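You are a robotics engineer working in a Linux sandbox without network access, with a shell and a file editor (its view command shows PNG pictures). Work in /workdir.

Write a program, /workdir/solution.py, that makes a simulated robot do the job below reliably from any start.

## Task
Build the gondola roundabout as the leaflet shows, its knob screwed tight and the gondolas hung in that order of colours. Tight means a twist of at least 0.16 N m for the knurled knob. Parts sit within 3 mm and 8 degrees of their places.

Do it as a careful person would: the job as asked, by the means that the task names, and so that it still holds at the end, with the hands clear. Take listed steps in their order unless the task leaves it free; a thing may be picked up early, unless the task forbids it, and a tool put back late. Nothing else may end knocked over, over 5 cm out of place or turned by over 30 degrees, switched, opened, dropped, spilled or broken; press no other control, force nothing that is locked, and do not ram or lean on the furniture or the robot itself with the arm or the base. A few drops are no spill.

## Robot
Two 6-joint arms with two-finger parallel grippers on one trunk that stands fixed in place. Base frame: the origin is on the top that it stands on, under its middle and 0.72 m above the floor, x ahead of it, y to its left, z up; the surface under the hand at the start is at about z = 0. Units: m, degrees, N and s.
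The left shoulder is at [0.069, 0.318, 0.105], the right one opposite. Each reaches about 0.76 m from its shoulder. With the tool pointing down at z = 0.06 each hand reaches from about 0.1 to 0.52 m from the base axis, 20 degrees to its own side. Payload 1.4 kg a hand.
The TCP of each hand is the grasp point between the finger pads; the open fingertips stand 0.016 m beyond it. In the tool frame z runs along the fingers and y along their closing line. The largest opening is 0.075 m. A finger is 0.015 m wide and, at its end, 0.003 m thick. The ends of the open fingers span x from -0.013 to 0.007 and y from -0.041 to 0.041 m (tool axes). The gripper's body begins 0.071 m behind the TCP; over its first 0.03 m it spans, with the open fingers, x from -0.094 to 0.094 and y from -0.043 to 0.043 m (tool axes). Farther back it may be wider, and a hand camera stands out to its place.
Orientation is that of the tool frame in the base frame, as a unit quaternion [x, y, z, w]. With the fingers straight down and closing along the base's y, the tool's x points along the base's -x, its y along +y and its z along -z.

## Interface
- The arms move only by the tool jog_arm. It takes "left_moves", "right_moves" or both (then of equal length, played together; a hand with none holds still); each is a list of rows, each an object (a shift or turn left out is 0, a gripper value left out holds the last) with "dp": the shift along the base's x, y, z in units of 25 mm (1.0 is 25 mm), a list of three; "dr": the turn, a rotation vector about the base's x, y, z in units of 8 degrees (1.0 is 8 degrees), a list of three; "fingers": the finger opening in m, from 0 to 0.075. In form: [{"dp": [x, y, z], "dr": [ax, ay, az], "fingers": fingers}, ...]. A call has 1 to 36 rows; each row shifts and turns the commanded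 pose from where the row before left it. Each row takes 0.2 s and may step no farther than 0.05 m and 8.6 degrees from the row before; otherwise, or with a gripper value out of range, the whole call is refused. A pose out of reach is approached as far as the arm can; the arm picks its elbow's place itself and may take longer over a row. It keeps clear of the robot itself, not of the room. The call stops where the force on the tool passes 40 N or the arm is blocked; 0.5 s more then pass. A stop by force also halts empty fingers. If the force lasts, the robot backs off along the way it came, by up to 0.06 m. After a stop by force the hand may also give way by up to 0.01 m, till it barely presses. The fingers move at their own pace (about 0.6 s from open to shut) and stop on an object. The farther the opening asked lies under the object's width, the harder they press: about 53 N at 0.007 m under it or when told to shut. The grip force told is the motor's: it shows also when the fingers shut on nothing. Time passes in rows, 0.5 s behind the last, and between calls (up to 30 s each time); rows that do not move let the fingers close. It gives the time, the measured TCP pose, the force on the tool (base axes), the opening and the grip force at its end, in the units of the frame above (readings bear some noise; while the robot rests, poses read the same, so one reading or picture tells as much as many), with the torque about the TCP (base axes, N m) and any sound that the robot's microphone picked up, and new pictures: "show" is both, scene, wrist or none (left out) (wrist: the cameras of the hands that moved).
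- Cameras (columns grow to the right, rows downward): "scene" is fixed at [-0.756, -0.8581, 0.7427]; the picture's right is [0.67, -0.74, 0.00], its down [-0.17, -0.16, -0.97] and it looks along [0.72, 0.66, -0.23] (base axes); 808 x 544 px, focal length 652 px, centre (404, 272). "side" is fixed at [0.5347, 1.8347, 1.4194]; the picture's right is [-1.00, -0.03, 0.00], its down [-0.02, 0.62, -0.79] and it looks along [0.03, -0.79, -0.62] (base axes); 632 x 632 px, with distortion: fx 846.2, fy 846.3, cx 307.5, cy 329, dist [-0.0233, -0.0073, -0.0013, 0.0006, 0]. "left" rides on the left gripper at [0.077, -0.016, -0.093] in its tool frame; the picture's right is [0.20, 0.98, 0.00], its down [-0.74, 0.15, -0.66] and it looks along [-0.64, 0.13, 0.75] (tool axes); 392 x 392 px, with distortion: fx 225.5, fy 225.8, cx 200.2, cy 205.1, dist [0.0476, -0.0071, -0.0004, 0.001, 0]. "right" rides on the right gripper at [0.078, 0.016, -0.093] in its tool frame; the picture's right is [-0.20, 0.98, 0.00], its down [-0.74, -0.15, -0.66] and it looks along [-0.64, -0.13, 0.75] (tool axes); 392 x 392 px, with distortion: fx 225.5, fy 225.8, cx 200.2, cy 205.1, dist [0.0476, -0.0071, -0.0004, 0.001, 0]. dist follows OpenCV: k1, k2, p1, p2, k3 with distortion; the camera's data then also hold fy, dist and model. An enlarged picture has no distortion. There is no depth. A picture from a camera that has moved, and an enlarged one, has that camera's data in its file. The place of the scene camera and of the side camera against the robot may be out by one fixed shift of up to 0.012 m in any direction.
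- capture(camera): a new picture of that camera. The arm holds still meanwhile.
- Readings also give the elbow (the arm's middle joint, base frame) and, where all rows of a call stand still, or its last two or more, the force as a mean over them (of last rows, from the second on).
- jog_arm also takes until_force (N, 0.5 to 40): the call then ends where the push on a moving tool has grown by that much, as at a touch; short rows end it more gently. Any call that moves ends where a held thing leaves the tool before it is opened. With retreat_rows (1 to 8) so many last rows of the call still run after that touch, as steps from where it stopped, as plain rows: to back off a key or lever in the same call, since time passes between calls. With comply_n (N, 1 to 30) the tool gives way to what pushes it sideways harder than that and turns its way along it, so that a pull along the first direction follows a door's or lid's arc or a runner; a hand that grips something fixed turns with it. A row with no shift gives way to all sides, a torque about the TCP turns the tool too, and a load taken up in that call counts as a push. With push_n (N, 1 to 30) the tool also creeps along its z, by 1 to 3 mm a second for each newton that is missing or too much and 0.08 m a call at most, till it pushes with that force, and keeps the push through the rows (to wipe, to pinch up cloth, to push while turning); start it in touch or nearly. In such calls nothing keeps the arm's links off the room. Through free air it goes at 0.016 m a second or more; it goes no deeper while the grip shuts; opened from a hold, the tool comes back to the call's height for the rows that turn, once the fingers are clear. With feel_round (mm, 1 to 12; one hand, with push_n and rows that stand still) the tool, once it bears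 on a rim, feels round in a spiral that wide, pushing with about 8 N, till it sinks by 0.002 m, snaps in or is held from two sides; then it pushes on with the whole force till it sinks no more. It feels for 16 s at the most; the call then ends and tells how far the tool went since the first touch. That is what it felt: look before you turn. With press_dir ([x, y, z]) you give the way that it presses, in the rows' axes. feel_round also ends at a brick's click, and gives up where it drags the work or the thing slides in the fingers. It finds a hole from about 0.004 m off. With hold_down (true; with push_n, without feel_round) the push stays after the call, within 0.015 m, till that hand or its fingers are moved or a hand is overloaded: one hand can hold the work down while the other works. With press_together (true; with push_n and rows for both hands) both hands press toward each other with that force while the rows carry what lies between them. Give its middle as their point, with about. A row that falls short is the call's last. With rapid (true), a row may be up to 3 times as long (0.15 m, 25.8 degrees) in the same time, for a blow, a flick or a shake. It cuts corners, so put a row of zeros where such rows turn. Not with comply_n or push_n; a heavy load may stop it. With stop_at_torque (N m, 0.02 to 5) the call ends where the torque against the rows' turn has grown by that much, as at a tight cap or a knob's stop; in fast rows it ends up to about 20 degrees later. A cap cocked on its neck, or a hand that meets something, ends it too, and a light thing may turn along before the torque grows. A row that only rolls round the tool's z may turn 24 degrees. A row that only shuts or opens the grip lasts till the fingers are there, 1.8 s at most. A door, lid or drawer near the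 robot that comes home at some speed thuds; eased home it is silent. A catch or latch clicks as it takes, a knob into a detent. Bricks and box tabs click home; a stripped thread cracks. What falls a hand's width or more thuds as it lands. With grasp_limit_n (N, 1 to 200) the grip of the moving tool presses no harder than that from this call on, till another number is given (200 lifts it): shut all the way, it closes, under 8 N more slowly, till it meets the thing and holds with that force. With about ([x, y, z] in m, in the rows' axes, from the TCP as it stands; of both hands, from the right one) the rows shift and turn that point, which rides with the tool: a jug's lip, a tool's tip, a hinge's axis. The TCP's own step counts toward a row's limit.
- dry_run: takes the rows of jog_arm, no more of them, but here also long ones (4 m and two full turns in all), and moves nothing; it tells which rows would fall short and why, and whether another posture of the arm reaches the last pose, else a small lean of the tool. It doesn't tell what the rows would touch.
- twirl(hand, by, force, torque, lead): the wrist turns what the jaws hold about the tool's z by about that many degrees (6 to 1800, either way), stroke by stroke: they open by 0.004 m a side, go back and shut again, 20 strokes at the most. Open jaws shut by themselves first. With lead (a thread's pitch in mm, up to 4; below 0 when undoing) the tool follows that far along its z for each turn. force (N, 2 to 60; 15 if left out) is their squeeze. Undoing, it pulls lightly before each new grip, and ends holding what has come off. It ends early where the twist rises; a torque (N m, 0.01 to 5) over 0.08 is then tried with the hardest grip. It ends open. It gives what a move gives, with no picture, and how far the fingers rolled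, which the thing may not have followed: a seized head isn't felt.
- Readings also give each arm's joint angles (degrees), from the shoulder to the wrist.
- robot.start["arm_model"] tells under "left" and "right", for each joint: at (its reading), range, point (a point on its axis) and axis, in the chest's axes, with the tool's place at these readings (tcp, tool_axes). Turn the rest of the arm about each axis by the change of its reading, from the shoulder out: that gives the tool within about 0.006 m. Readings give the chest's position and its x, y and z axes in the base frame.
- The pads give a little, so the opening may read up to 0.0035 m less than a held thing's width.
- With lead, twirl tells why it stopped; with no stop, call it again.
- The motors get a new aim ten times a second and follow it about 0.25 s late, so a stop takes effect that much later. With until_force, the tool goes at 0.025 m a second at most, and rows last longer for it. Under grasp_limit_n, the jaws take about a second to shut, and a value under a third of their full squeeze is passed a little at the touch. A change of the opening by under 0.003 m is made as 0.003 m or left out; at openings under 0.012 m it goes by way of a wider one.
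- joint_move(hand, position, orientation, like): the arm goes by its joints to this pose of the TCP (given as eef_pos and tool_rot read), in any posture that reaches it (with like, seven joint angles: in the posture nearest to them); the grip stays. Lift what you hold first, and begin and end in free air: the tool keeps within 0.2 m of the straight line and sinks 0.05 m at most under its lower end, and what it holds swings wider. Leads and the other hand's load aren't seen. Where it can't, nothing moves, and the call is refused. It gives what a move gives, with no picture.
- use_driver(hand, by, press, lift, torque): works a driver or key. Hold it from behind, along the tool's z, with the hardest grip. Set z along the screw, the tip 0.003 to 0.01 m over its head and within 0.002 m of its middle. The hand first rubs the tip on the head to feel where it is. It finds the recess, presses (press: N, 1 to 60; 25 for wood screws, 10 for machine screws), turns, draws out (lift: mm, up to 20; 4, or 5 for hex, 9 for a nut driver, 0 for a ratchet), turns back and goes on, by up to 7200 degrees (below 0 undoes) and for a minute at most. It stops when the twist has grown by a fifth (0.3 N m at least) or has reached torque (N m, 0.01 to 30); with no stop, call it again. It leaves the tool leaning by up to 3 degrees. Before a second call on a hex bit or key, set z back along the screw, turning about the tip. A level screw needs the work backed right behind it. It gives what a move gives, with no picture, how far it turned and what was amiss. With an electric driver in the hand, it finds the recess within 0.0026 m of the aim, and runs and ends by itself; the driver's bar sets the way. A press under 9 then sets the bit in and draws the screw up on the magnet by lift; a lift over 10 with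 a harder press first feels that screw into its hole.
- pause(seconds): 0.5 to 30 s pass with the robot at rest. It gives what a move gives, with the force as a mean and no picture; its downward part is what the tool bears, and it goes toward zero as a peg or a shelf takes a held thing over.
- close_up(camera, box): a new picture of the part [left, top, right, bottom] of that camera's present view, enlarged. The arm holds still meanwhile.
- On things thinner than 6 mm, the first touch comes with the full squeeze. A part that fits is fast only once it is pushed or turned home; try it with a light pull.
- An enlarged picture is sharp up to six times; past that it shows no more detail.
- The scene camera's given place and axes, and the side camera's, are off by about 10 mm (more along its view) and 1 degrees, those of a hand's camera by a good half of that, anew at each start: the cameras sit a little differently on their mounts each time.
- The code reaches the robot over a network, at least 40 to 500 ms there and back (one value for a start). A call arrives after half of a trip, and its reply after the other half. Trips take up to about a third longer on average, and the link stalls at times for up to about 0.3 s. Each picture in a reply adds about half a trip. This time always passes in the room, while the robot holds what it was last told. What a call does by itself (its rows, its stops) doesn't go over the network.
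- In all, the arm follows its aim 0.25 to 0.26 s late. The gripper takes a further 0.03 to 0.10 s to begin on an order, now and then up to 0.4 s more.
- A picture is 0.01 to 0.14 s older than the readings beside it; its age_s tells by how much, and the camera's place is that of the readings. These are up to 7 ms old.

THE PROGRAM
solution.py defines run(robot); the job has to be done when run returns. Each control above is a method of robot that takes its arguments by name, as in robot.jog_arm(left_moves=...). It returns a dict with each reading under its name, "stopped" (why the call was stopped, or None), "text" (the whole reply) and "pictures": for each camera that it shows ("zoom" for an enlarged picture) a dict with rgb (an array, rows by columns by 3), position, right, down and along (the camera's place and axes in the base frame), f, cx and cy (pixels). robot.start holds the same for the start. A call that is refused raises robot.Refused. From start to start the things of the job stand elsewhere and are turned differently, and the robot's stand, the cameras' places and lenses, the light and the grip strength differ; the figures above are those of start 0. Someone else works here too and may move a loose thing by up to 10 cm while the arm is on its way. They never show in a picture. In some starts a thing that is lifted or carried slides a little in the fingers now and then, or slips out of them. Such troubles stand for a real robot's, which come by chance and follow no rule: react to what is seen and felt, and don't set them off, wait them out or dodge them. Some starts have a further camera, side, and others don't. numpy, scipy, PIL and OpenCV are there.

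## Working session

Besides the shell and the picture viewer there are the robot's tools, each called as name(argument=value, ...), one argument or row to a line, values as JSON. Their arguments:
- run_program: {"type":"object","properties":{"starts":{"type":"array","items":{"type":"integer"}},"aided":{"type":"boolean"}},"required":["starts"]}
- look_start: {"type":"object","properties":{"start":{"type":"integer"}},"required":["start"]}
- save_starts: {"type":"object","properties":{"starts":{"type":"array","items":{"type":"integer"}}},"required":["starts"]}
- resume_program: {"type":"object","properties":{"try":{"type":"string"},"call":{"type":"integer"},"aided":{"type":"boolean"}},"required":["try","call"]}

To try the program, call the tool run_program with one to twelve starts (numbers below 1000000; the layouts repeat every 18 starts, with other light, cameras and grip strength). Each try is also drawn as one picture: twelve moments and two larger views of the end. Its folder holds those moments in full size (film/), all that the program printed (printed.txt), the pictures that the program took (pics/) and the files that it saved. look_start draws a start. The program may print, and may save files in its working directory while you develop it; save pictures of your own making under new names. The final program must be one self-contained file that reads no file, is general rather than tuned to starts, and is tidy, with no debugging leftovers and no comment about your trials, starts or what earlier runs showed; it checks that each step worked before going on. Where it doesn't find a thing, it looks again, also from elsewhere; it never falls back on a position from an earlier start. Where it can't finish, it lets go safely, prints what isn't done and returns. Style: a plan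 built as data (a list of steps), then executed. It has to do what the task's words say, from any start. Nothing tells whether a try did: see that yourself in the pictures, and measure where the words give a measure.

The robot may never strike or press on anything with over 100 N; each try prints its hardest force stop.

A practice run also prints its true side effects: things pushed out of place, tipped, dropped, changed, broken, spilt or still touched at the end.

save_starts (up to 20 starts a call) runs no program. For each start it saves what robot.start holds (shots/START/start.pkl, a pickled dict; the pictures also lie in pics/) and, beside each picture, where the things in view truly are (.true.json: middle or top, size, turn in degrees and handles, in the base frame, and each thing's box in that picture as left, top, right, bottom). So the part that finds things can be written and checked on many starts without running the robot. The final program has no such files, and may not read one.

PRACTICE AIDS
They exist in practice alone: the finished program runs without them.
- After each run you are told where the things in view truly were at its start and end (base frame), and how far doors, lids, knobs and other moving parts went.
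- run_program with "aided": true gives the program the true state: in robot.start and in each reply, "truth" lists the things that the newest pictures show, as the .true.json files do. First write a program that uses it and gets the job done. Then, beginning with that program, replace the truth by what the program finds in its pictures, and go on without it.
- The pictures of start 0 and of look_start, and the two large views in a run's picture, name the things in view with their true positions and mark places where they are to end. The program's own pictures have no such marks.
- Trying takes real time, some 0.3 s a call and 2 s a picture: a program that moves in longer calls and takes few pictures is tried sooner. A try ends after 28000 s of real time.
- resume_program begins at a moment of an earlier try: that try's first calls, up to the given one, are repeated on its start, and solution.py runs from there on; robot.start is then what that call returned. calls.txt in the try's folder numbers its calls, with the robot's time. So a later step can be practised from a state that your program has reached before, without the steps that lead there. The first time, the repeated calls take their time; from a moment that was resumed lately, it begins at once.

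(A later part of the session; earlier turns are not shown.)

run_program(
  starts=[148,149,150,151,152,153,154,155,156,157],
)

```text
start 148: the program ran to its end; ended at 2922 s after 1408 calls; force stops 0; side effects: none; picture: runs/045_start148/film.png
truly, at the start (base frame, m): roundabout base middle [0.31, 0.145, 0.098], turned -90.0 degrees; toy fir middle [0.294, 0.354, 0.044], turned -117.0 degrees; toy fir middle [0.382, 0.369, 0.044], turned -87.0 degrees; red slalom flag middle [0.415, 0.364, 0.041], turned -90.0 degrees; blue slalom flag middle [0.415, 0.296, 0.041], turned -90.0 degrees; station house middle [0.23, 0.485, 0.024], turned -90.0 degrees; station roof middle [0.23, 0.39, 0.02], turned -90.0 degrees; long mast sleeve middle [0.093, 0.438, 0.018], turned -13.0 degrees; short mast sleeve middle [0.233, -0.377, 0.021], turned 133.0 degrees; bearing ring middle [0.142, -0.223, 0.005], turned 169.0 degrees; lift wheel middle [0.36, -0.34, 0.021], turned -90.0 degrees; red gondola middle [0.535, 0.494, 0.017], turned 86.0 degrees; yellow gondola middle [0.283, -0.162, 0.046], turned 57.0 degrees; blue gondola middle [0.287, 0.515, 0.046], turned 101.0 degrees; green gondola middle [0.423, -0.18, 0.046], turned 70.0 degrees; orange gondola middle [0.376, 0.424, 0.046], turned 175.0 degrees
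truly, at the end (base frame, m): roundabout base middle [0.31, 0.145, 0.098], turned -90.0 degrees; toy fir middle [0.388, 0.223, 0.054], turned -143.0 degrees; toy fir middle [0.388, 0.067, 0.054], turned -132.0 degrees; red slalom flag middle [0.232, 0.223, 0.051], turned -90.0 degrees; blue slalom flag middle [0.233, 0.067, 0.051], turned -90.0 degrees; station house middle [0.31, 0.145, 0.046], turned -164.0 degrees; station roof middle [0.31, 0.144, 0.072], turned -166.0 degrees; long mast sleeve middle [0.311, 0.144, 0.101], turned -14.0 degrees; short mast sleeve middle [0.311, 0.145, 0.131], turned -104.0 degrees; bearing ring middle [0.311, 0.145, 0.147], turned -88.0 degrees; lift wheel middle [0.311, 0.145, 0.164], turned -31.0 degrees; red gondola middle [0.245, 0.186, 0.136], turned 44.0 degrees; yellow gondola middle [0.245, 0.108, 0.136], turned 114.0 degrees; blue gondola middle [0.309, 0.07, 0.137], turned -14.0 degrees; green gondola middle [0.376, 0.106, 0.137], turned 102.0 degrees; orange gondola middle [0.378, 0.18, 0.137], turned 172.0 degrees
The roundabout is built.

start 149: the program ran to its end; ended at 4484 s after 1877 calls; force stops 0; side effects: none; picture: runs/045_start149/film.png
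truly, at the start (base frame, m): roundabout base middle [0.26, 0.195, 0.098], turned -90.0 degrees; toy fir middle [0.49, 0.324, 0.014], turned 92.0 degrees; toy fir middle [0.311, 0.562, 0.044], turned 152.0 degrees; red slalom flag middle [0.365, 0.414, 0.041], turned -90.0 degrees; blue slalom flag middle [0.365, 0.346, 0.041], turned -90.0 degrees; station house middle [0.14, 0.552, 0.024], turned 161.0 degrees; station roof middle [0.18, 0.44, 0.02], turned -90.0 degrees; long mast sleeve middle [0.197, 0.351, 0.027], turned 7.0 degrees; short mast sleeve middle [0.201, -0.222, 0.021], turned 108.0 degrees; bearing ring middle [-0.046, -0.208, 0.005], turned -147.0 degrees; lift wheel middle [0.31, -0.29, 0.021], turned -90.0 degrees; red gondola middle [0.3, 0.448, 0.046], turned -23.0 degrees; yellow gondola middle [0.241, -0.145, 0.046], turned -126.0 degrees; blue gondola middle [0.246, 0.584, 0.046], turned -129.0 degrees; green gondola middle [0.373, -0.151, 0.046], turned -150.0 degrees; orange gondola middle [0.484, 0.378, 0.017], turned -93.0 degrees
truly, at the end (base frame, m): roundabout base middle [0.261, 0.194, 0.098], turned -90.0 degrees; toy fir middle [0.339, 0.273, 0.054], turned 44.0 degrees; toy fir middle [0.34, 0.116, 0.054], turned 107.0 degrees; red slalom flag middle [0.184, 0.272, 0.051], turned -92.0 degrees; blue slalom flag middle [0.184, 0.116, 0.051], turned -90.0 degrees; station house middle [0.261, 0.194, 0.046], turned 66.0 degrees; station roof middle [0.262, 0.194, 0.072], turned 143.0 degrees; long mast sleeve middle [0.262, 0.194, 0.101], turned -77.0 degrees; short mast sleeve middle [0.262, 0.194, 0.131], turned 137.0 degrees; bearing ring middle [0.262, 0.194, 0.147], turned 154.0 degrees; lift wheel middle [0.262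, 0.194, 0.164], turned -32.0 degrees; red gondola middle [0.196, 0.234, 0.136], turned -89.0 degrees; yellow gondola middle [0.194, 0.158, 0.136], turned -114.0 degrees; blue gondola middle [0.26, 0.119, 0.137], turned 99.0 degrees; green gondola middle [0.328, 0.154, 0.137], turned -133.0 degrees; orange gondola middle [0.33, 0.231, 0.137], turned 146.0 degrees
Plug(name='red flag', socket='near left'): the red flag slipped out of the left hand
SlideOnMast(name='short sleeve', height=109, yaw=0): the short sleeve slipped out of the left hand
Hang(name='orange gondola', fork=4): the orange gondola is not where it should be
The roundabout is built.

start 150: the program ran to its end; ended at 3209 s after 1543 calls; force stops 0; side effects: none; picture: runs/045_start150/film.png
truly, at the start (base frame, m): roundabout base middle [0.36, 0.295, 0.098], turned -90.0 degrees; toy fir middle [0.427, 0.644, 0.044], turned -23.0 degrees; toy fir middle [0.451, 0.559, 0.044], turned 2.0 degrees; red slalom flag middle [0.465, 0.514, 0.041], turned -90.0 degrees; blue slalom flag middle [0.465, 0.446, 0.041], turned -90.0 degrees; station house middle [0.277, 0.683, 0.024], turned 22.0 degrees; station roof middle [0.313, 0.541, 0.02], turned 82.0 degrees; long mast sleeve middle [0.307, 0.443, 0.027], turned -171.0 degrees; short mast sleeve middle [0.157, -0.154, 0.012], turned 26.0 degrees; bearing ring middle [0.261, -0.057, 0.014], turned 26.0 degrees; lift wheel middle [0.417, -0.285, 0.021], turned -100.0 degrees; red gondola middle [0.59, 0.641, 0.017], turned 88.0 degrees; yellow gondola middle [0.11, -0.007, 0.037], turned 55.0 degrees; blue gondola middle [0.328, 0.608, 0.046], turned -21.0 degrees; green gondola middle [0.451, -0.11, 0.046], turned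 -78.0 degrees; orange gondola middle [0.581, 0.486, 0.017], turned -85.0 degrees
truly, at the end (base frame, m): roundabout base middle [0.36, 0.295, 0.098], turned -90.0 degrees; toy fir middle [0.439, 0.372, 0.054], turned -43.0 degrees; toy fir middle [0.439, 0.216, 0.054], turned -68.0 degrees; red slalom flag middle [0.283, 0.374, 0.051], turned -91.0 degrees; blue slalom flag middle [0.282, 0.217, 0.051], turned -92.0 degrees; station house middle [0.361, 0.294, 0.046], turned -29.0 degrees; station roof middle [0.36, 0.295, 0.072], turned 32.0 degrees; long mast sleeve middle [0.361, 0.295, 0.101], turned -166.0 degrees; short mast sleeve middle [0.361, 0.295, 0.131], turned 78.0 degrees; bearing ring middle [0.361, 0.295, 0.147], turned 82.0 degrees; lift wheel middle [0.361, 0.295, 0.164], turned 24.0 degrees; red gondola middle [0.301, 0.34, 0.136], turned -9.0 degrees; yellow gondola middle [0.292, 0.263, 0.136], turned 152.0 degrees; blue gondola middle [0.354, 0.22, 0.137], turned -135.0 degrees; green gondola middle [0.423, 0.251, 0.137], turned -61.0 degrees; orange gondola middle [0.431, 0.326, 0.137], turned -33.0 degrees
StartOnThread(name='knob', height=174.5, yaw=0): the knob slipped out of the left hand
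The roundabout is built.

start 151: the program ran to its end; ended at 2997 s after 1488 calls; force stops 0; side effects: none; picture: runs/045_start151/film.png
truly, at the start (base frame, m): roundabout base middle [0.36, 0.145, 0.098], turned -90.0 degrees; toy fir middle [0.432, 0.479, 0.044], turned 96.0 degrees; toy fir middle [0.5, 0.427, 0.044], turned -166.0 degrees; red slalom flag middle [0.465, 0.364, 0.041], turned -90.0 degrees; blue slalom flag middle [0.465, 0.296, 0.041], turned -90.0 degrees; station house middle [0.293, 0.526, 0.024], turned -2.0 degrees; station roof middle [0.188, 0.469, 0.011], turned -112.0 degrees; long mast sleeve middle [0.312, 0.339, 0.027], turned -153.0 degrees; short mast sleeve middle [0.115, -0.233, 0.012], turned -58.0 degrees; bearing ring middle [0.236, -0.213, 0.014], turned -114.0 degrees; lift wheel middle [0.391, -0.403, 0.021], turned -83.0 degrees; red gondola middle [0.423, 0.296, 0.046], turned 4.0 degrees; yellow gondola middle [0.332, -0.152, 0.046], turned -92.0 degrees; blue gondola middle [0.369, 0.613, 0.017], turned 4.0 degrees; green gondola middle [0.476, -0.217, 0.046], turned -113.0 degrees; orange gondola middle [0.338, 0.452, 0.046], turned -108.0 degrees
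truly, at the end (base frame, m): roundabout base middle [0.36, 0.144, 0.098], turned -90.0 degrees; toy fir middle [0.438, 0.222, 0.054], turned 52.0 degrees; toy fir middle [0.438, 0.066, 0.054], turned 165.0 degrees; red slalom flag middle [0.283, 0.222, 0.051], turned -90.0 degrees; blue slalom flag middle [0.282, 0.067, 0.051], turned -91.0 degrees; station house middle [0.36, 0.144, 0.046], turned -78.0 degrees; station roof middle [0.36, 0.144, 0.072], turned 161.0 degrees; long mast sleeve middle [0.36, 0.144, 0.101], turned 178.0 degrees; short mast sleeve middle [0.36, 0.144, 0.131], turned -52.0 degrees; bearing ring middle [0.36, 0.145, 0.147], turned -68.0 degrees; lift wheel middle [0.36, 0.145, 0.164], turned -32.0 degrees; red gondola middle [0.296, 0.184, 0.137], turned -17.0 degrees; yellow gondola middle [0.293, 0.108, 0.137], turned -35.0 degrees; blue gondola middle [0.356, 0.069, 0.137], turned -109.0 degrees; green gondola middle [0.424, 0.103, 0.137], turned -107.0 degrees; orange gondola middle [0.428, 0.179, 0.137], turned -128.0 degrees
Hang(name='green gondola', fork=5): the green gondola slipped out of the left hand
The roundabout is built.

start 152: the program ran to its end; ended at 2458 s after 1309 calls; force stops 0; side effects: none; picture: runs/045_start152/film.png
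truly, at the start (base frame, m): roundabout base middle [0.36, 0.195, 0.098], turned -90.0 degrees; toy fir middle [0.482, 0.554, 0.044], turned 107.0 degrees; toy fir middle [0.501, 0.495, 0.044], turned 141.0 degrees; red slalom flag middle [0.465, 0.414, 0.041], turned -90.0 degrees; blue slalom flag middle [0.465, 0.346, 0.041], turned -90.0 degrees; station house middle [0.402, 0.464, 0.024], turned -41.0 degrees; station roof middle [0.314, 0.461, 0.02], turned 179.0 degrees; long mast sleeve middle [0.28, 0.355, 0.027], turned -90.0 degrees; short mast sleeve middle [0.201, -0.133, 0.01], turned -90.0 degrees; lift wheel middle [0.4, -0.38, 0.021], turned 14.0 degrees; red gondola middle [0.558, 0.38, 0.017], turned 102.0 degrees; yellow gondola middle [0.35, -0.157, 0.046], turned 71.0 degrees; blue gondola middle [0.286, 0.564, 0.046], turned 3.0 degrees; green gondola middle [0.486, -0.19, 0.046], turned 12.0 degrees; orange gondola middle [0.425, 0.373, 0.046], turned -170.0 degrees; purple gondola middle [0.382, 0.584, 0.046], turned -142.0 degrees
truly, at the end (base frame, m): roundabout base middle [0.36, 0.195, 0.098], turned -90.0 degrees; toy fir middle [0.438, 0.116, 0.054], turned 67.0 degrees; toy fir middle [0.439, 0.273, 0.054], turned 139.0 degrees; red slalom flag middle [0.283, 0.273, 0.051], turned -90.0 degrees; blue slalom flag middle [0.281, 0.116, 0.051], turned -90.0 degrees; station house middle [0.359, 0.195, 0.046], turned -73.0 degrees; station roof middle [0.361, 0.195, 0.072], turned 133.0 degrees; long mast sleeve middle [0.36, 0.195, 0.101], turned -94.0 degrees; short mast sleeve middle [0.36, 0.195, 0.131], turned -2.0 degrees; bearing ring middle [0.36, 0.194, 0.147], turned 46.0 degrees; lift wheel middle [0.361, 0.195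, 0.164], turned 147.0 degrees; red gondola middle [0.297, 0.234, 0.136], turned -24.0 degrees; yellow gondola middle [0.292, 0.159, 0.136], turned 127.0 degrees; blue gondola middle [0.358, 0.119, 0.137], turned -118.0 degrees; green gondola middle [0.425, 0.152, 0.137], turned 71.0 degrees; orange gondola middle [0.427, 0.231, 0.137], turned -162.0 degrees
The roundabout is built.

start 153: the program ran to its end; ended at 2442 s after 1326 calls; force stops 0; side effects: none; picture: runs/045_start153/film.png
truly, at the start (base frame, m): roundabout base middle [0.26, 0.195, 0.098], turned -90.0 degrees; toy fir middle [0.226, 0.367, 0.044], turned 22.0 degrees; toy fir middle [0.42, 0.415, 0.035], turned 13.0 degrees; red slalom flag middle [0.365, 0.414, 0.041], turned -90.0 degrees; blue slalom flag middle [0.365, 0.346, 0.041], turned -90.0 degrees; station house middle [0.145, 0.543, 0.024], turned 173.0 degrees; station roof middle [0.18, 0.44, 0.02], turned -90.0 degrees; long mast sleeve middle [0.18, 0.355, 0.027], turned -90.0 degrees; short mast sleeve middle [0.138, -0.181, 0.021], turned 132.0 degrees; bearing ring middle [-0.007, -0.131, 0.005], turned -157.0 degrees; lift wheel middle [0.31, -0.29, 0.021], turned -90.0 degrees; red gondola middle [0.328, 0.391, 0.046], turned 3.0 degrees; yellow gondola middle [0.195, -0.129, 0.046], turned -139.0 degrees; blue gondola middle [0.296, 0.658, 0.017], turned -5.0 degrees; green gondola middle [0.223, 0.057, 0.046], turned -63.0 degrees; orange gondola middle [0.251, 0.466, 0.046], turned 179.0 degrees
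truly, at the end (base frame, m): roundabout base middle [0.26, 0.194, 0.098], turned -90.0 degrees; toy fir middle [0.339, 0.272, 0.054], turned -26.0 degrees; toy fir middle [0.338, 0.116, 0.054], turned -47.0 degrees; red slalom flag middle [0.182, 0.273, 0.051], turned 90.0 degrees; blue slalom flag middle [0.182, 0.116, 0.051], turned -91.0 degrees; station house middle [0.26, 0.194, 0.046], turned 71.0 degrees; station roof middle [0.26, 0.195, 0.072], turned 172.0 degrees; long mast sleeve middle [0.26, 0.195, 0.101], turned -171.0 degrees; short mast sleeve middle [0.26, 0.195, 0.131], turned -175.0 degrees; bearing ring middle [0.26, 0.194, 0.147], turned -46.0 degrees; lift wheel middle [0.261, 0.195, 0.164], turned -34.0 degrees; red gondola middle [0.197, 0.235, 0.136], turned -41.0 degrees; yellow gondola middle [0.191, 0.16, 0.136], turned -111.0 degrees; blue gondola middle [0.256, 0.12, 0.137], turned -130.0 degrees; green gondola middle [0.325, 0.153, 0.137], turned -76.0 degrees; orange gondola middle [0.33, 0.227, 0.137], turned 141.0 degrees
Hang(name='blue gondola', fork=0): the blue gondola slipped out of the left hand
The roundabout is built.

start 154: the program ran to its end; ended at 2337 s after 1326 calls; force stops 0; side effects: none; picture: runs/045_start154/film.png
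truly, at the start (base frame, m): roundabout base middle [0.36, 0.195, 0.098], turned -90.0 degrees; toy fir middle [0.451, 0.542, 0.044], turned -41.0 degrees; toy fir middle [0.432, 0.396, 0.044], turned -5.0 degrees; red slalom flag middle [0.465, 0.414, 0.041], turned -90.0 degrees; blue slalom flag middle [0.465, 0.346, 0.041], turned -90.0 degrees; station house middle [0.306, 0.579, 0.024], turned -151.0 degrees; station roof middle [0.28, 0.44, 0.02], turned -90.0 degrees; long mast sleeve middle [0.28, 0.355, 0.027], turned -90.0 degrees; short mast sleeve middle [0.142, -0.206, 0.012], turned 117.0 degrees; bearing ring middle [0.303, -0.211, 0.014], turned -148.0 degrees; lift wheel middle [0.4, -0.383, 0.021], turned -177.0 degrees; red gondola middle [0.154, 0.57, 0.017], turned 91.0 degrees; yellow gondola middle [0.359, -0.22, 0.046], turned -64.0 degrees; blue gondola middle [0.367, 0.359, 0.046], turned -15.0 degrees; green gondola middle [0.487, -0.197, 0.046], turned 59.0 degrees; orange gondola middle [0.58, 0.543, 0.017], turned 98.0 degrees
truly, at the end (base frame, m): roundabout base middle [0.36, 0.194, 0.098], turned -90.0 degrees; toy fir middle [0.438, 0.116, 0.054], turned -94.0 degrees; toy fir middle [0.439, 0.273, 0.054], turned -40.0 degrees; red slalom flag middle [0.283, 0.273, 0.051], turned -90.0 degrees; blue slalom flag middle [0.283, 0.116, 0.051], turned -90.0 degrees; station house middle [0.36, 0.194, 0.046], turned 138.0 degrees; station roof middle [0.361, 0.194, 0.072], turned -134.0 degrees; long mast sleeve middle [0.361, 0.194, 0.101], turned -88.0 degrees; short mast sleeve middle [0.361, 0.194, 0.131], turned -156.0 degrees; bearing ring middle [0.361, 0.194, 0.147], turned -104.0 degrees; lift wheel middle [0.361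, 0.195, 0.164], turned -29.0 degrees; red gondola middle [0.294, 0.23, 0.137], turned 163.0 degrees; yellow gondola middle [0.295, 0.156, 0.136], turned 1.0 degrees; blue gondola middle [0.363, 0.117, 0.137], turned -77.0 degrees; green gondola middle [0.428, 0.16, 0.137], turned 118.0 degrees; orange gondola middle [0.425, 0.236, 0.137], turned 71.0 degrees
The roundabout is built.

start 155: the program ran to its end; ended at 4744 s after 2092 calls; force stops 0; side effects: none; picture: runs/045_start155/film.png
truly, at the start (base frame, m): roundabout base middle [0.26, 0.195, 0.098], turned -90.0 degrees; toy fir middle [0.351, 0.561, 0.044], turned 40.0 degrees; toy fir middle [0.485, 0.567, 0.014], turned -112.0 degrees; red slalom flag middle [0.365, 0.414, 0.041], turned -90.0 degrees; blue slalom flag middle [0.365, 0.346, 0.041], turned -90.0 degrees; station house middle [0.17, 0.568, 0.024], turned -99.0 degrees; station roof middle [0.18, 0.44, 0.02], turned -90.0 degrees; long mast sleeve middle [0.18, 0.355, 0.027], turned -90.0 degrees; short mast sleeve middle [0.139, -0.193, 0.021], turned -142.0 degrees; bearing ring middle [0.133, -0.368, 0.014], turned -21.0 degrees; lift wheel middle [0.313, -0.32, 0.021], turned 92.0 degrees; red gondola middle [0.283, 0.433, 0.046], turned 96.0 degrees; yellow gondola middle [0.258, -0.194, 0.046], turned 172.0 degrees; blue gondola middle [0.252, 0.546, 0.046], turned 60.0 degrees; green gondola middle [0.357, -0.143, 0.046], turned 162.0 degrees; orange gondola middle [0.275, 0.485, 0.046], turned -90.0 degrees
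truly, at the end (base frame, m): roundabout base middle [0.26, 0.195, 0.098], turned -90.0 degrees; toy fir middle [0.338, 0.117, 0.054], turned -39.0 degrees; toy fir middle [0.339, 0.274, 0.054], turned -94.0 degrees; red slalom flag middle [0.182, 0.274, 0.051], turned 89.0 degrees; blue slalom flag middle [0.182, 0.118, 0.051], turned -91.0 degrees; station house middle [0.26, 0.196, 0.046], turned 170.0 degrees; station roof middle [0.259, 0.196, 0.072], turned -79.0 degrees; long mast sleeve middle [0.261, 0.195, 0.101], turned -60.0 degrees; short mast sleeve middle [0.26, 0.195, 0.131], turned -91.0 degrees; lift wheel middle [0.261, 0.196, 0.164], turned -152.0 degrees; red gondola middle [0.195, 0.235, 0.136], turned 38.0 degrees; yellow gondola middle [0.193, 0.158, 0.136], turned -140.0 degrees; blue gondola middle [0.258, 0.12, 0.137], turned -57.0 degrees; green gondola middle [0.325, 0.155, 0.137], turned -165.0 degrees; orange gondola middle [0.329, 0.231, 0.137], turned -120.0 degrees; purple gondola middle [0.264, 0.271, 0.137], turned 106.0 degrees
Plug(name='fir 1', socket='far left'): the fir 1 slipped out of the left hand
Plug(name='fir 2', socket='far right'): the fir 2 could not be brought to its place
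Plug(name='fir 2', socket='far right'): the fir 2 could not be brought to its place
Plug(name='fir 2', socket='far right'): the fir 2 could not be brought to its place
Plug(name='fir 2', socket='far right'): the purple gondola slipped out of the right hand
The roundabout is built.

start 156: the program ran to its end; ended at 2285 s after 1243 calls; force stops 0; side effects: none; picture: runs/045_start156/film.png
truly, at the start (base frame, m): roundabout base middle [0.31, 0.145, 0.098], turned -90.0 degrees; toy fir middle [0.444, 0.513, 0.044], turned -42.0 degrees; toy fir middle [0.457, 0.295, 0.044], turned 53.0 degrees; red slalom flag middle [0.415, 0.364, 0.041], turned -90.0 degrees; blue slalom flag middle [0.415, 0.296, 0.041], turned -90.0 degrees; station house middle [0.202, 0.514, 0.024], turned 62.0 degrees; station roof middle [0.23, 0.39, 0.02], turned -90.0 degrees; long mast sleeve middle [0.23, 0.305, 0.027], turned -90.0 degrees; short mast sleeve middle [0.226, -0.288, 0.021], turned 174.0 degrees; bearing ring middle [0.255, -0.221, 0.014], turned 171.0 degrees; lift wheel middle [0.277, -0.434, 0.021], turned -137.0 degrees; red gondola middle [0.315, 0.313, 0.046], turned 24.0 degrees; yellow gondola middle [0.305, -0.18, 0.046], turned -90.0 degrees; blue gondola middle [0.338, 0.491, 0.046], turned 42.0 degrees; green gondola middle [0.282, -0.131, 0.046], turned 89.0 degrees; orange gondola middle [0.308, 0.43, 0.046], turned 111.0 degrees
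truly, at the end (base frame, m): roundabout base middle [0.31, 0.145, 0.098], turned -90.0 degrees; toy fir middle [0.388, 0.222, 0.054], turned -84.0 degrees; toy fir middle [0.389, 0.067, 0.054], turned 8.0 degrees; red slalom flag middle [0.233, 0.223, 0.051], turned -90.0 degrees; blue slalom flag middle [0.233, 0.067, 0.051], turned -91.0 degrees; station house middle [0.31, 0.145, 0.046], turned -30.0 degrees; station roof middle [0.31, 0.145, 0.072], turned -171.0 degrees; long mast sleeve middle [0.31, 0.144, 0.101], turned -74.0 degrees; short mast sleeve middle [0.311, 0.145, 0.131], turned -151.0 degrees; bearing ring middle [0.311, 0.145, 0.147], turned -163.0 degrees; lift wheel middle [0.311, 0.145, 0.164], turned -31.0 degrees; red gondola middle [0.246, 0.184, 0.137], turned -2.0 degrees; yellow gondola middle [0.246, 0.107, 0.137], turned -32.0 degrees; blue gondola middle [0.312, 0.07, 0.137], turned -61.0 degrees; green gondola middle [0.376, 0.107, 0.137], turned 118.0 degrees; orange gondola middle [0.376, 0.182, 0.137], turned 90.0 degrees
The roundabout is built.

start 157: the program ran to its end; ended at 1588 s after 731 calls; force stops 0; side effects: none; picture: runs/045_start157/film.png
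truly, at the start (base frame, m): roundabout base middle [0.31, 0.145, 0.098], turned -90.0 degrees; toy fir middle [0.468, 0.295, 0.035], turned 119.0 degrees; toy fir middle [0.364, 0.544, 0.035], turned 77.0 degrees; red slalom flag middle [0.415, 0.364, 0.041], turned -90.0 degrees; blue slalom flag middle [0.415, 0.296, 0.041], turned -90.0 degrees; station house middle [0.27, 0.495, 0.024], turned 92.0 degrees; station roof middle [0.23, 0.39, 0.02], turned -90.0 degrees; long mast sleeve middle [0.104, 0.453, 0.018], turned -176.0 degrees; short mast sleeve middle [0.242, -0.338, 0.021], turned -45.0 degrees; bearing ring middle [0.243, -0.283, 0.014], turned -162.0 degrees; lift wheel middle [0.36, -0.34, 0.021], turned -90.0 degrees; red gondola middle [0.273, 0.29, 0.046], turned 28.0 degrees; yellow gondola middle [0.279, -0.154, 0.046], turned -72.0 degrees; blue gondola middle [0.453, 0.488, 0.046], turned 148.0 degrees; green gondola middle [0.373, -0.183, 0.046], turned -68.0 degrees; orange gondola middle [0.348, 0.288, 0.046], turned 6.0 degrees
truly, at the end (base frame, m): roundabout base middle [0.267, 0.346, 0.116], turned -41.0 degrees; toy fir middle [0.261, 0.458, 0.088], turned 153.0 degrees; toy fir middle [0.375, 0.359, 0.081], turned 64.0 degrees; red slalom flag middle [0.157, 0.346, 0.059], turned -29.0 degrees; blue slalom flag middle [0.274, 0.244, 0.052], turned -29.0 degrees; station house middle [0.271, 0.353, 0.064], turned 58.0 degrees; station roof middle [0.231, 0.393, 0.02], turned -91.0 degrees; long mast sleeve middle [0.104, 0.453, 0.018], turned -176.0 degrees; short mast sleeve middle [0.242, -0.338, 0.021], turned -45.0 degrees; bearing ring middle [0.243, -0.283, 0.014], turned -162.0 degrees; lift wheel middle [0.36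, -0.34, 0.021], turned -90.0 degrees; red gondola middle [0.296, 0.437, 0.026], turned -140.0 degrees; yellow gondola middle [0.279, -0.154, 0.046], turned -72.0 degrees; blue gondola middle [0.453, 0.488, 0.046], turned 148.0 degrees; green gondola middle [0.373, -0.183, 0.046], turned -68.0 degrees; orange gondola middle [0.341, 0.427, 0.026], turned 26.0 degrees
SlideOnMast(name='house', height=21, yaw=0): the house slipped out of the left hand
SlideOnMast(name='house', height=21, yaw=0): the left arm was stopped: stopped in row 29 (left hand): the held thing left the tool; the commanded pose is now the measured one
SlideOnMast(name='house', height=21, yaw=0): the base was not found
SlideOnMast(name='house', height=21, yaw=0): the base was not found
SlideOnMast(name='house', height=21, yaw=0): the base was not found
SlideOnMast(name='house', height=21, yaw=0): the base was not found
SlideOnMast(name='house', height=21, yaw=0): the base was not found
Giving up: SlideOnMast(name='house', height=21, yaw=0) failed 7 times
Not done: SlideOnMast(name='house', height=21, yaw=0)
Not done: SlideOnMast(name='roof', height=51, yaw=0)
Not done: SlideOnMast(name='long sleeve', height=73, yaw=0)
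Not done: SlideOnMast(name='short sleeve', height=109, yaw=0)
Not done: SlideOnMast(name='ring', height=133, yaw=0)
Not done: SlideOnMast(name='wheel', height=142, yaw=-90)
Not done: StartOnThread(name='knob', height=174.5, yaw=0)
Not done: Tighten(name='knob', height=167.5, twist=0.16)
Not done: Hang(name='blue gondola', fork=0)
Not done: Hang(name='yellow gondola', fork=1)
Not done: Hang(name='red gondola', fork=2)
Not done: Hang(name='purple gondola', fork=3)
Not done: Hang(name='orange gondola', fork=4)
Not done: Hang(name='green gondola', fork=5)
```

```bash
cd /workdir; ls; wc -l src/*.py; ls runs | tail -12; grep -ah "TROUBLE\|RETRY\| lost " runs/045_start157/log.txt | cut -c1-150
```

```text
bak
dev
pics
runs
shots
solution.py
src
start0
   250 src/a_geometry.py
   149 src/b_views.py
   103 src/c_shapes.py
   225 src/d_parts.py
   256 src/e_fitting.py
   297 src/f_finding.py
   123 src/g_room.py
   324 src/h_arm.py
   219 src/i_survey.py
   232 src/j_grasps.py
   283 src/k_handling.py
   408 src/l_steps.py
  2869 total
044_start146
044_start147
045_start148
045_start149
045_start150
045_start151
045_start152
045_start153
045_start154
045_start155
045_start156
045_start157
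[335 t651 c56] lost stopped in row 6 (left hand): the held thing left the tool; the commanded pose is now the measured one 0.007 [0.302 0.148 0.193]
[336 t652 c56] RETRY the house slipped out of the left hand
[336 t652 c56] TROUBLE the house slipped out of the left hand
[347 t679 c57] TROUBLE the left arm was stopped: stopped in row 29 (left hand): the held thing left the tool; the commanded pose is now the measured o
[423 t866 c62] TROUBLE the base was not found
[497 t1032 c68] TROUBLE the base was not found
[573 t1218 c73] TROUBLE the base was not found
[648 t1393 c78] TROUBLE the base was not found
[725 t1575 c84] TROUBLE the base was not found
```

```bash
cd /workdir; cat src/h_arm.py
```

```text
# ---------------------------------------------------------------- moving an arm

LEVERS = np.array([6.5, 6.5, 6, 4, 3, 2.5]) * MM   # about how far a degree of each joint moves the hand
BERTH = 16 * MM                                    # kept round the arm in free air
SLACK = 3.0
# A joint stands still while its command lies within a band round it, which widens with its load.
BAND = np.array([0.3, 0.25, 0.25, 0.6, 0.65, 0.68])
BAND_PER_LOAD = np.array([0.105, 0.105, 0.105, 0.55, 0.55, 0.55])
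BAND_MIDDLE = np.array([0, -0.05, -0.12, 0, 0, 0])
# A command of one row moves it by a share of what exceeds a threshold, which also grows with its load.
PULSE = np.array([0.6, 0.8, 0.75, 0.6, 0.9, 0.9])
PULSE_PER_LOAD = np.array([0, 0.14, 0.14, 0.9, 0.9, 0.9])
PULSE_SHARE = np.array([0.9, 0.9, 0.9, 0.5, 0.36, 0.45])


def travel(one, other):
    return norm((one - other) * LEVERS)


def batches(items, size):
    return [items[first:first + size] for first in range(0, len(items), size)]


def eased(count):
    return (1 - np.cos(np.linspace(0, math.pi, count + 1)[1:])) / 2


class RouteSearch:
    """Grows trees of free straight joint moves from both ends of a way, until they meet."""

    def __init__(self, arm, goal, berth):
        self.arm, self.ends, self.berth = arm, np.array([arm.q, goal]), berth
        self.end_gaps = arm.clearance(self.ends) - 1.5 * MM
        self.slack = min(SLACK, arm.kin.slack(self.ends).min() - 0.5)

    def march(self, start, target):
        """The target if the move there is free, else the posture up to which it is."""
        q = np.linspace(start, target, int(travel(start, target) / (0.6 * self.berth)) + 3)
        needed = np.minimum((self.end_gaps + 0.15 * travel(q[:, None], self.ends)).min(1), self.berth)
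        free = (self.arm.clearance(q) >= needed) & (self.arm.kin.slack(q) >= self.slack)
        return target if free.all() else q[max(free.argmin() - 2, 0)]

    def grow(self, tree, target):
        """Lengthens the nearest branch, a list of postures, toward the target."""
        branch = min(tree, key=lambda postures: travel(postures[-1], target))
        tree.append(branch + [self.march(branch[-1], target)])
        return tree[-1]

    def connect(self, tries):
        arm, (start, goal), trees = self.arm, self.ends, [[[end]] for end in self.ends]
        target = goal
        for number in range(tries):
            one = self.grow(trees[number % 2], target)
            other = self.grow(trees[1 - number % 2], one[-1])
            if other[-1] is one[-1]:
                return (one + other[-2::-1])[::1 - 2 * (number % 2)]
            target = start + np.clip(arm.random.uniform(-0.3, 1.3), 0, 1) * (goal - start)
            upward = (arm.home - target) * (0, 1, 1, 0.5, 0.5, 0.3)
            target += arm.random.uniform(0.2, 1) * (upward + arm.random.normal(0, min(10 + number / 2, 35), 6))
            target[4] = np.clip(target[4], -70, 70)
        return None

    def straighten(self, route):
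        """Cuts the corners of a route as far as that is free."""
        for _ in range(2):
            rest = [q for a, b in zip(route, route[1:]) for q in np.linspace(a, b, int(travel(a, b) / 0.1) + 2)[1:]]
            route = route[:1]
            while rest:
                reached = next((k for k in range(len(rest) - 1, 0, -1) if self.march(route[0], rest[k]) is rest[k]), 0)
                route, rest = [rest[reached]] + route, rest[reached + 1:]
        return route


class Arm:
    """Moves one arm without touching anything, and takes pictures with its camera."""

    def __init__(self, robot, room, side):
        self.robot, self.room, self.side = robot, room, side
        self.kin = Kinematics(side, robot.start)
        self.lens = View(robot.start["pictures"][side], self.kin)
        self.other = self.load = self.load_in_tool = None
        self.way_in = []     # poses by which the tool came in between things
        self.shunned = []    # postures in which something went wrong
        self.random = np.random.default_rng(0)
        self.home = np.array([25.0 * self.kin.sign, -20, 72, 78, 0, 0])
        self.read(robot.start)
        self.aim, self.adrift = self.q, True
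        self.lead, self.stickiness = np.zeros(6), np.zeros((6, 2))
        self.lookouts = self.random.uniform((-125, -60, 35, -50, -62, -110), (125, 75, 160, 83, 62, 110), (70000, 6))
        self.place_lookouts()
        room.kins.append(self.kin)

    def place_lookouts(self):
        """Keeps those of the sampled postures that bring the camera over the table."""
        cameras = np.concatenate([self.kin.camera(some) for some in np.array_split(self.lookouts, 20)])
        keep = (cameras[:, 2, 3] > 0.07) & (cameras[:, 2, 3] < 0.55) & (cameras[:, 2, 2] < 0.5) & (cameras[:, 0, 3] > -0.1)
        keep &= self.kin.slack(self.lookouts) > SLACK
        self.lookouts, self.cameras = self.lookouts[keep], cameras[keep].astype(np.float32)

    def read(self, reply):
        self.reply = reply
        told, solved = self.kin.joints_of(reply[f"{self.side}_joint angles"]), self.kin.flange_joints(self.kin.flange_read(reply))
        self.q = (told + solved) / 2 if norm(told - solved) < 2 else told
        self.opening, self.torque = max(reply[f"{self.side}_opening"], 0.0), reply[f"{self.side}_torque"]

    @property
    def tool(self):
        return self.kin.tool(self.q)

    # -------- keeping clear

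    def hand(self):
        """The hand as it is, with its load: balls in the tool frame."""
        load = placed(self.load_in_tool, self.load.kind.balls) if self.load else np.zeros((0, 4))
        return np.r_[hand_balls(self.kin, self.opening), load]

    def body(self, q, hand=None):
        return np.concatenate([link_balls(self.kin, q), placed(self.kin.tool(q), self.hand() if hand is None else hand)], -2)

    def clearance(self, q, hand=None, ignore=(), alone=False):
        """The least gap at each of these postures; alone takes the other arm to be at home."""
        hand = self.hand() if hand is None else hand
        body = self.body(q, hand)[..., 3:, :]
        may_graze = GRAZE * (body[..., 3] < 4 * MM)
        return np.min([gaps_to(self.room.obstacles(ignore) + [self.room.unseen], body).min(-1),
                       (gaps_to(self.room.floor(), body) + may_graze).min(-1), guard_gap(self.kin, q, hand) + 2 * MM,
                       gap_between(body, self.other.body(self.other.home if alone else self.other.q)) - 25 * MM], 0)

    def aversion(self, q):
        """The square of the number of shunned postures that these postures are like."""
        return sum((np.exp(-(travel(q, shunned) / 0.1) ** 2) for shunned in self.shunned), np.zeros(q.shape[:-1])) ** 2

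    def route(self, goal):
        """Postures that lead to the goal by straight joint moves; None if there is no way."""
        for berth, tries in ((1.6 * BERTH, 30), (BERTH, 120), (0.6 * BERTH, 200)):
            search = RouteSearch(self, goal, berth)
            route = search.connect(tries)
            if route:
                return search.straighten(route)[1:]
        return None

    # -------- moving

    def play(self, aims, fingers=None, **options):
        """Commands these postures, one to a row. Tells whether all rows were played."""
        rows = []
        _G["aims"] = np.array([self.aim, *aims])  # dev
        for aim in aims:
            by, rotvec = difference(self.kin.flange(self.aim), self.kin.flange(aim))
            count = int(max(norm(by) / 0.049, norm(rotvec) / 8.5)) + 1
            row = {"dp": (by / 0.025 / count).tolist(), "dr": (rotvec / 8 / count).tolist()}
            rows += [row if fingers is None else {**row, "fingers": float(fingers)}] * count
            self.aim = aim
        for batch in batches(rows, 36):
            self.read(self.robot.jog_arm(**{f"{self.side}_moves": batch}, **options))
            if self.load and (self.opening < 3 * MM or "left the tool" in str(self.reply["stopped"])):
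                debug("lost", self.reply["stopped"], self.opening, self.tool[:3, 3])  # dev
                lost, self.load = self.load, None
                self.regain_aim()
                raise Trouble(f"the {lost.name} slipped out of the {self.side} hand")
            hindrance = self.reply["stopped"] or next((key for key in self.reply if "out of reach" in key), None)
            if hindrance:
                debug("hindered", self.reply["stopped"], self.reply.get(hindrance), travel(self.q, self.aim))  # dev
                stopped = self.reply["stopped"] or travel(self.q, self.aim) > 0.02
                self.regain_aim()
                if stopped and "stop_at_torque" not in options:
                    raise Trouble(f"the {self.side} arm was stopped: {hindrance}")
                return False
        return True

    def relax(self):
        """Commands the joints to where they are, so that the hand stops pressing."""
        self.lead = np.zeros(6)
        self.play([self.q + BAND_MIDDLE] * 2)

    def glide(self, path, rest=2, friction=1.0, **options):
        """Follows these postures, each joint led by as much as its friction takes."""
        path = np.array(path)
        ahead = np.diff(np.r_[[self.q], path], axis=0)
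        way = np.tanh(ahead / np.maximum(np.abs(ahead).max(1, keepdims=True), 1e-6) * np.abs(ahead).sum(0).max() / 0.12)
        leads = friction * way * (BAND + BAND_PER_LOAD * np.abs(self.kin.weight_torques(path))) / 2
        aims, self.lead = path + BAND_MIDDLE + leads, leads[-1]
        if np.abs(path[:, 0] - self.q[0]).max() < 0.06:
            aims[:, 0], self.lead[0] = self.aim[0], 0.0    # the yaw joint has backlash, so it is left alone
        return self.play(list(aims) + [aims[-1]] * rest, **options)

    def swing(self, goal, rest=0):
        """A straight move of the joints."""
        count = int(max(travel(self.q, goal) / (0.022 if self.load else 0.032), norm(goal - self.q) / 6.5)) + 2
        self.glide(self.q + np.outer(eased(count), goal - self.q), rest)

    def line(self, goal, speed=0.06, rest=2, partly=False):
        """A straight move of the tool to this pose; partly, it may end where the arm's reach does."""
        start = self.tool
        by, rotvec = difference(start, goal)
        count = int(max(norm(by), norm(rotvec) * 2 * MM) / (0.2 * speed)) + 2
        path = self.kin.joints(np.array([moved(start, by * share, rotvec * share) for share in eased(count)]))
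        able = np.cumprod(self.kin.slack(path) >= min(0.8, self.kin.slack(self.q) - 0.1), dtype=bool)
        if not (able.all() or partly):
            raise Trouble(f"the {self.side} arm cannot reach there")
        if able.any():
            self.glide(path[able], rest, friction=1.5)

    def back_out(self):
        """Withdraws the tool from between things, the way it came."""
        while self.way_in:
            pose = self.way_in.pop()
            self.line(pose, 0.025 if self.way_in else 0.045, rest=0, partly=True)

    def nudge(self, step):
        """Moves the joints by fractions of a degree, with a brief pulse, and learns how hard they stick."""
        start, way = self.q, np.sign(step) * (np.abs(step) * LEVERS > 0.12 * MM)
        which = np.arange(6), (way > 0).astype(int)
        rest = np.r_[self.aim[0] - self.lead[0], (start + BAND_MIDDLE)[1:]]
        threshold = PULSE + PULSE_PER_LOAD * np.abs(self.kin.weight_torques(start)) + self.stickiness[which]
        self.lead = np.zeros(6)
        self.play([rest + way * (threshold + np.minimum(np.abs(step) / PULSE_SHARE, np.abs(step) + 1))] + [rest + step] * 2)
        short = way * (step - (self.q - start))
        self.stickiness[which] = np.clip(self.stickiness[which] + np.clip(0.5 * short / PULSE_SHARE, -0.15, 0.15), -0.4, 0.6)

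    def settle(self, goal, point=PINCH, gauge=np.eye(3) / MM):
        """Nudges a point of the tool to where the goal pose has it. gauge turns a miss into shares of what is allowed."""
        weights = block_diag(gauge, 0.4 * MM * np.linalg.norm(gauge, 2) * np.eye(3))
        reluctance = np.diag([3.0, 6.0, 0.1, 0.1, 0.1]) * (MM * np.linalg.norm(gauge, 2)) ** 2
        for _ in range(6):
            miss = weights @ np.concatenate(difference(self.tool @ shift(point), goal @ shift(point)))
            if norm(miss[:3]) < 1 or self.adrift or guard_gap(self.kin, self.q, self.hand()) < 0.012:
                return
            slopes = weights @ self.kin.slopes(self.q, apply(self.kin.flange(self.q), point))[:, 1:]
            self.nudge(np.r_[0, np.linalg.solve(slopes.T @ slopes + reluctance, slopes.T @ miss)])

    def follow(self, route):
        self.regain_aim()
        for via in route:
            self.swing(via, rest=2 * (via is route[-1]))

    def regain_aim(self):
        """The commanded pose drifts, and is unknown after a stop; an absolute move makes it known again."""
        flange = self.kin.flange(self.q)
        self.aim, self.lead, self.adrift = self.q, np.zeros(6), False
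        try:
            self.read(self.robot.joint_move(hand=self.side, position=flange[:3, 3].tolist(),
                                            orientation=Rotation.from_matrix(flange[:3, :3]).as_quat().tolist(),
                                            like=list(self.reply[f"{self.side}_joint angles"])))
        except self.robot.Refused:
            self.adrift = True
        debug("regain", self.side, self.adrift, self.q - self.aim)  # dev

    def go(self, goal):
        """Moves through free air to this posture, and sends the other arm home if it is in the way."""
        crowded = self.clearance(goal) < min(BERTH, self.clearance(goal, alone=True))
        route = None if crowded else self.route(goal)
        if route is None:
            self.other.follow(self.other.route(self.other.home) or [self.other.q])
            route = self.route(goal)
        if route is None:
            self.shunned.append(goal)
            raise Trouble(f"the {self.side} arm finds no free way")
        self.follow(route)

    def set_fingers(self, opening, **options):
        self.play([self.aim], opening, **options)

    # -------- looking

    def sights(self, targets, radius):
        """Yields for each target the rays to it from all lookouts, and which of them have a ball there in the picture."""
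        self.lens.opening = self.opening
        self.lens.place()
        self.lens.hide_own_gripper(3 * MM)
        window = cv2.distanceTransform(np.pad(self.lens.clear, 1), cv2.DIST_L2, 3)
        for target in targets:
            rays = np.float32(target) - self.cameras[:, :3, 3]
            local = np.einsum("ni,nij->nj", rays, self.cameras[:, :3, :3])
            room = sample(window, self.lens.project(apply(self.lens.pose, local)).clip(-9, 999) + 1)
            yield rays, (local[:, 2] > 0.08) & (room * local[:, 2] > 6 * local[:, 2] + radius * self.lens.focal[0])

    def vantages(self, costs, target, ignore, avoid):
        """Yields the lookouts that are free, with nothing between camera and target, cheapest first."""
        for batch in batches(np.argsort(costs)[:np.isfinite(costs).sum()], 100):
            q = self.lookouts[batch]
            good = self.clearance(q) > 1.3 * BERTH
            if target is not None:
                sight = sight_lines(self.cameras[batch, :3, 3], target)
                good &= ((gaps_to(self.room.obstacles(ignore), sight).min(1) > 0)
                         & (gap_between(sight, link_balls(self.kin, q)) > 0) & (gap_between(sight[:, :-3], avoid[0]) > 0))
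            yield from (posture for posture in q[good] if gap_between(self.body(posture), avoid).min() > 0.05)

    def go_to_lookout(self, costs, target=None, ignore=(), avoid=None):
        """Moves to the lookout that costs least; False if none will do. avoid holds postures of the other arm."""
        avoid = self.other.body(np.array([self.other.q]) if avoid is None else avoid)
        costs = costs + 0.2 * travel(self.lookouts, self.q) + self.aversion(self.lookouts)
        for posture in itertools.islice(self.vantages(costs, target, ignore, avoid), 4):
            route = self.route(posture)
            if route:
                self.follow(route)
                return True
        return False

    def face(self, targets, radius, dislike, **options):
        """Moves to a lookout that shows balls at all targets and has a free sight of the first. dislike rates the rays to it."""
        rays, seen = zip(*self.sights(targets, radius))
        return self.go_to_lookout(np.where(np.all(seen, 0), dislike(rays[0]), np.inf), targets[0], **options)

    def look(self, target=None, radius=0.0):
        """A picture from the hand's camera: the whole, or enlarged round a ball."""
        if target is None:
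            picture = self.robot.capture(camera=self.side)["pictures"][self.side]
        else:
            self.lens.pose = self.kin.camera(self.q)
            size = self.lens.size.min()
            half = int(np.clip(radius * self.lens.scale(target), size / 12 + 1, size / 2))
            low = (self.lens.project(target) - half).clip(0, size - 2 * half).round().astype(int)
            picture = self.robot.close_up(camera=self.side, box=[*low.tolist(), *(low + 2 * half).tolist()])["pictures"]["zoom"]
        view = View(picture, self.kin, self.opening)
        view.hide_own_gripper(1.2 * MM)
        other = self.other
        view.hide([apply(other.tool, block) for block in gripper_blocks(other.opening)],
                  2 * MM * view.focal[0] / norm(other.tool[:3, 3] - view.pose[:3, 3]))
        view.hide_balls(np.r_[link_balls(self.kin, self.q)[:len(UPPER_ARM_BALLS)],
                              other.body(other.q, hand_balls(other.kin, 0)[:-2 * len(FINGER_BALLS)])])
        return view
```

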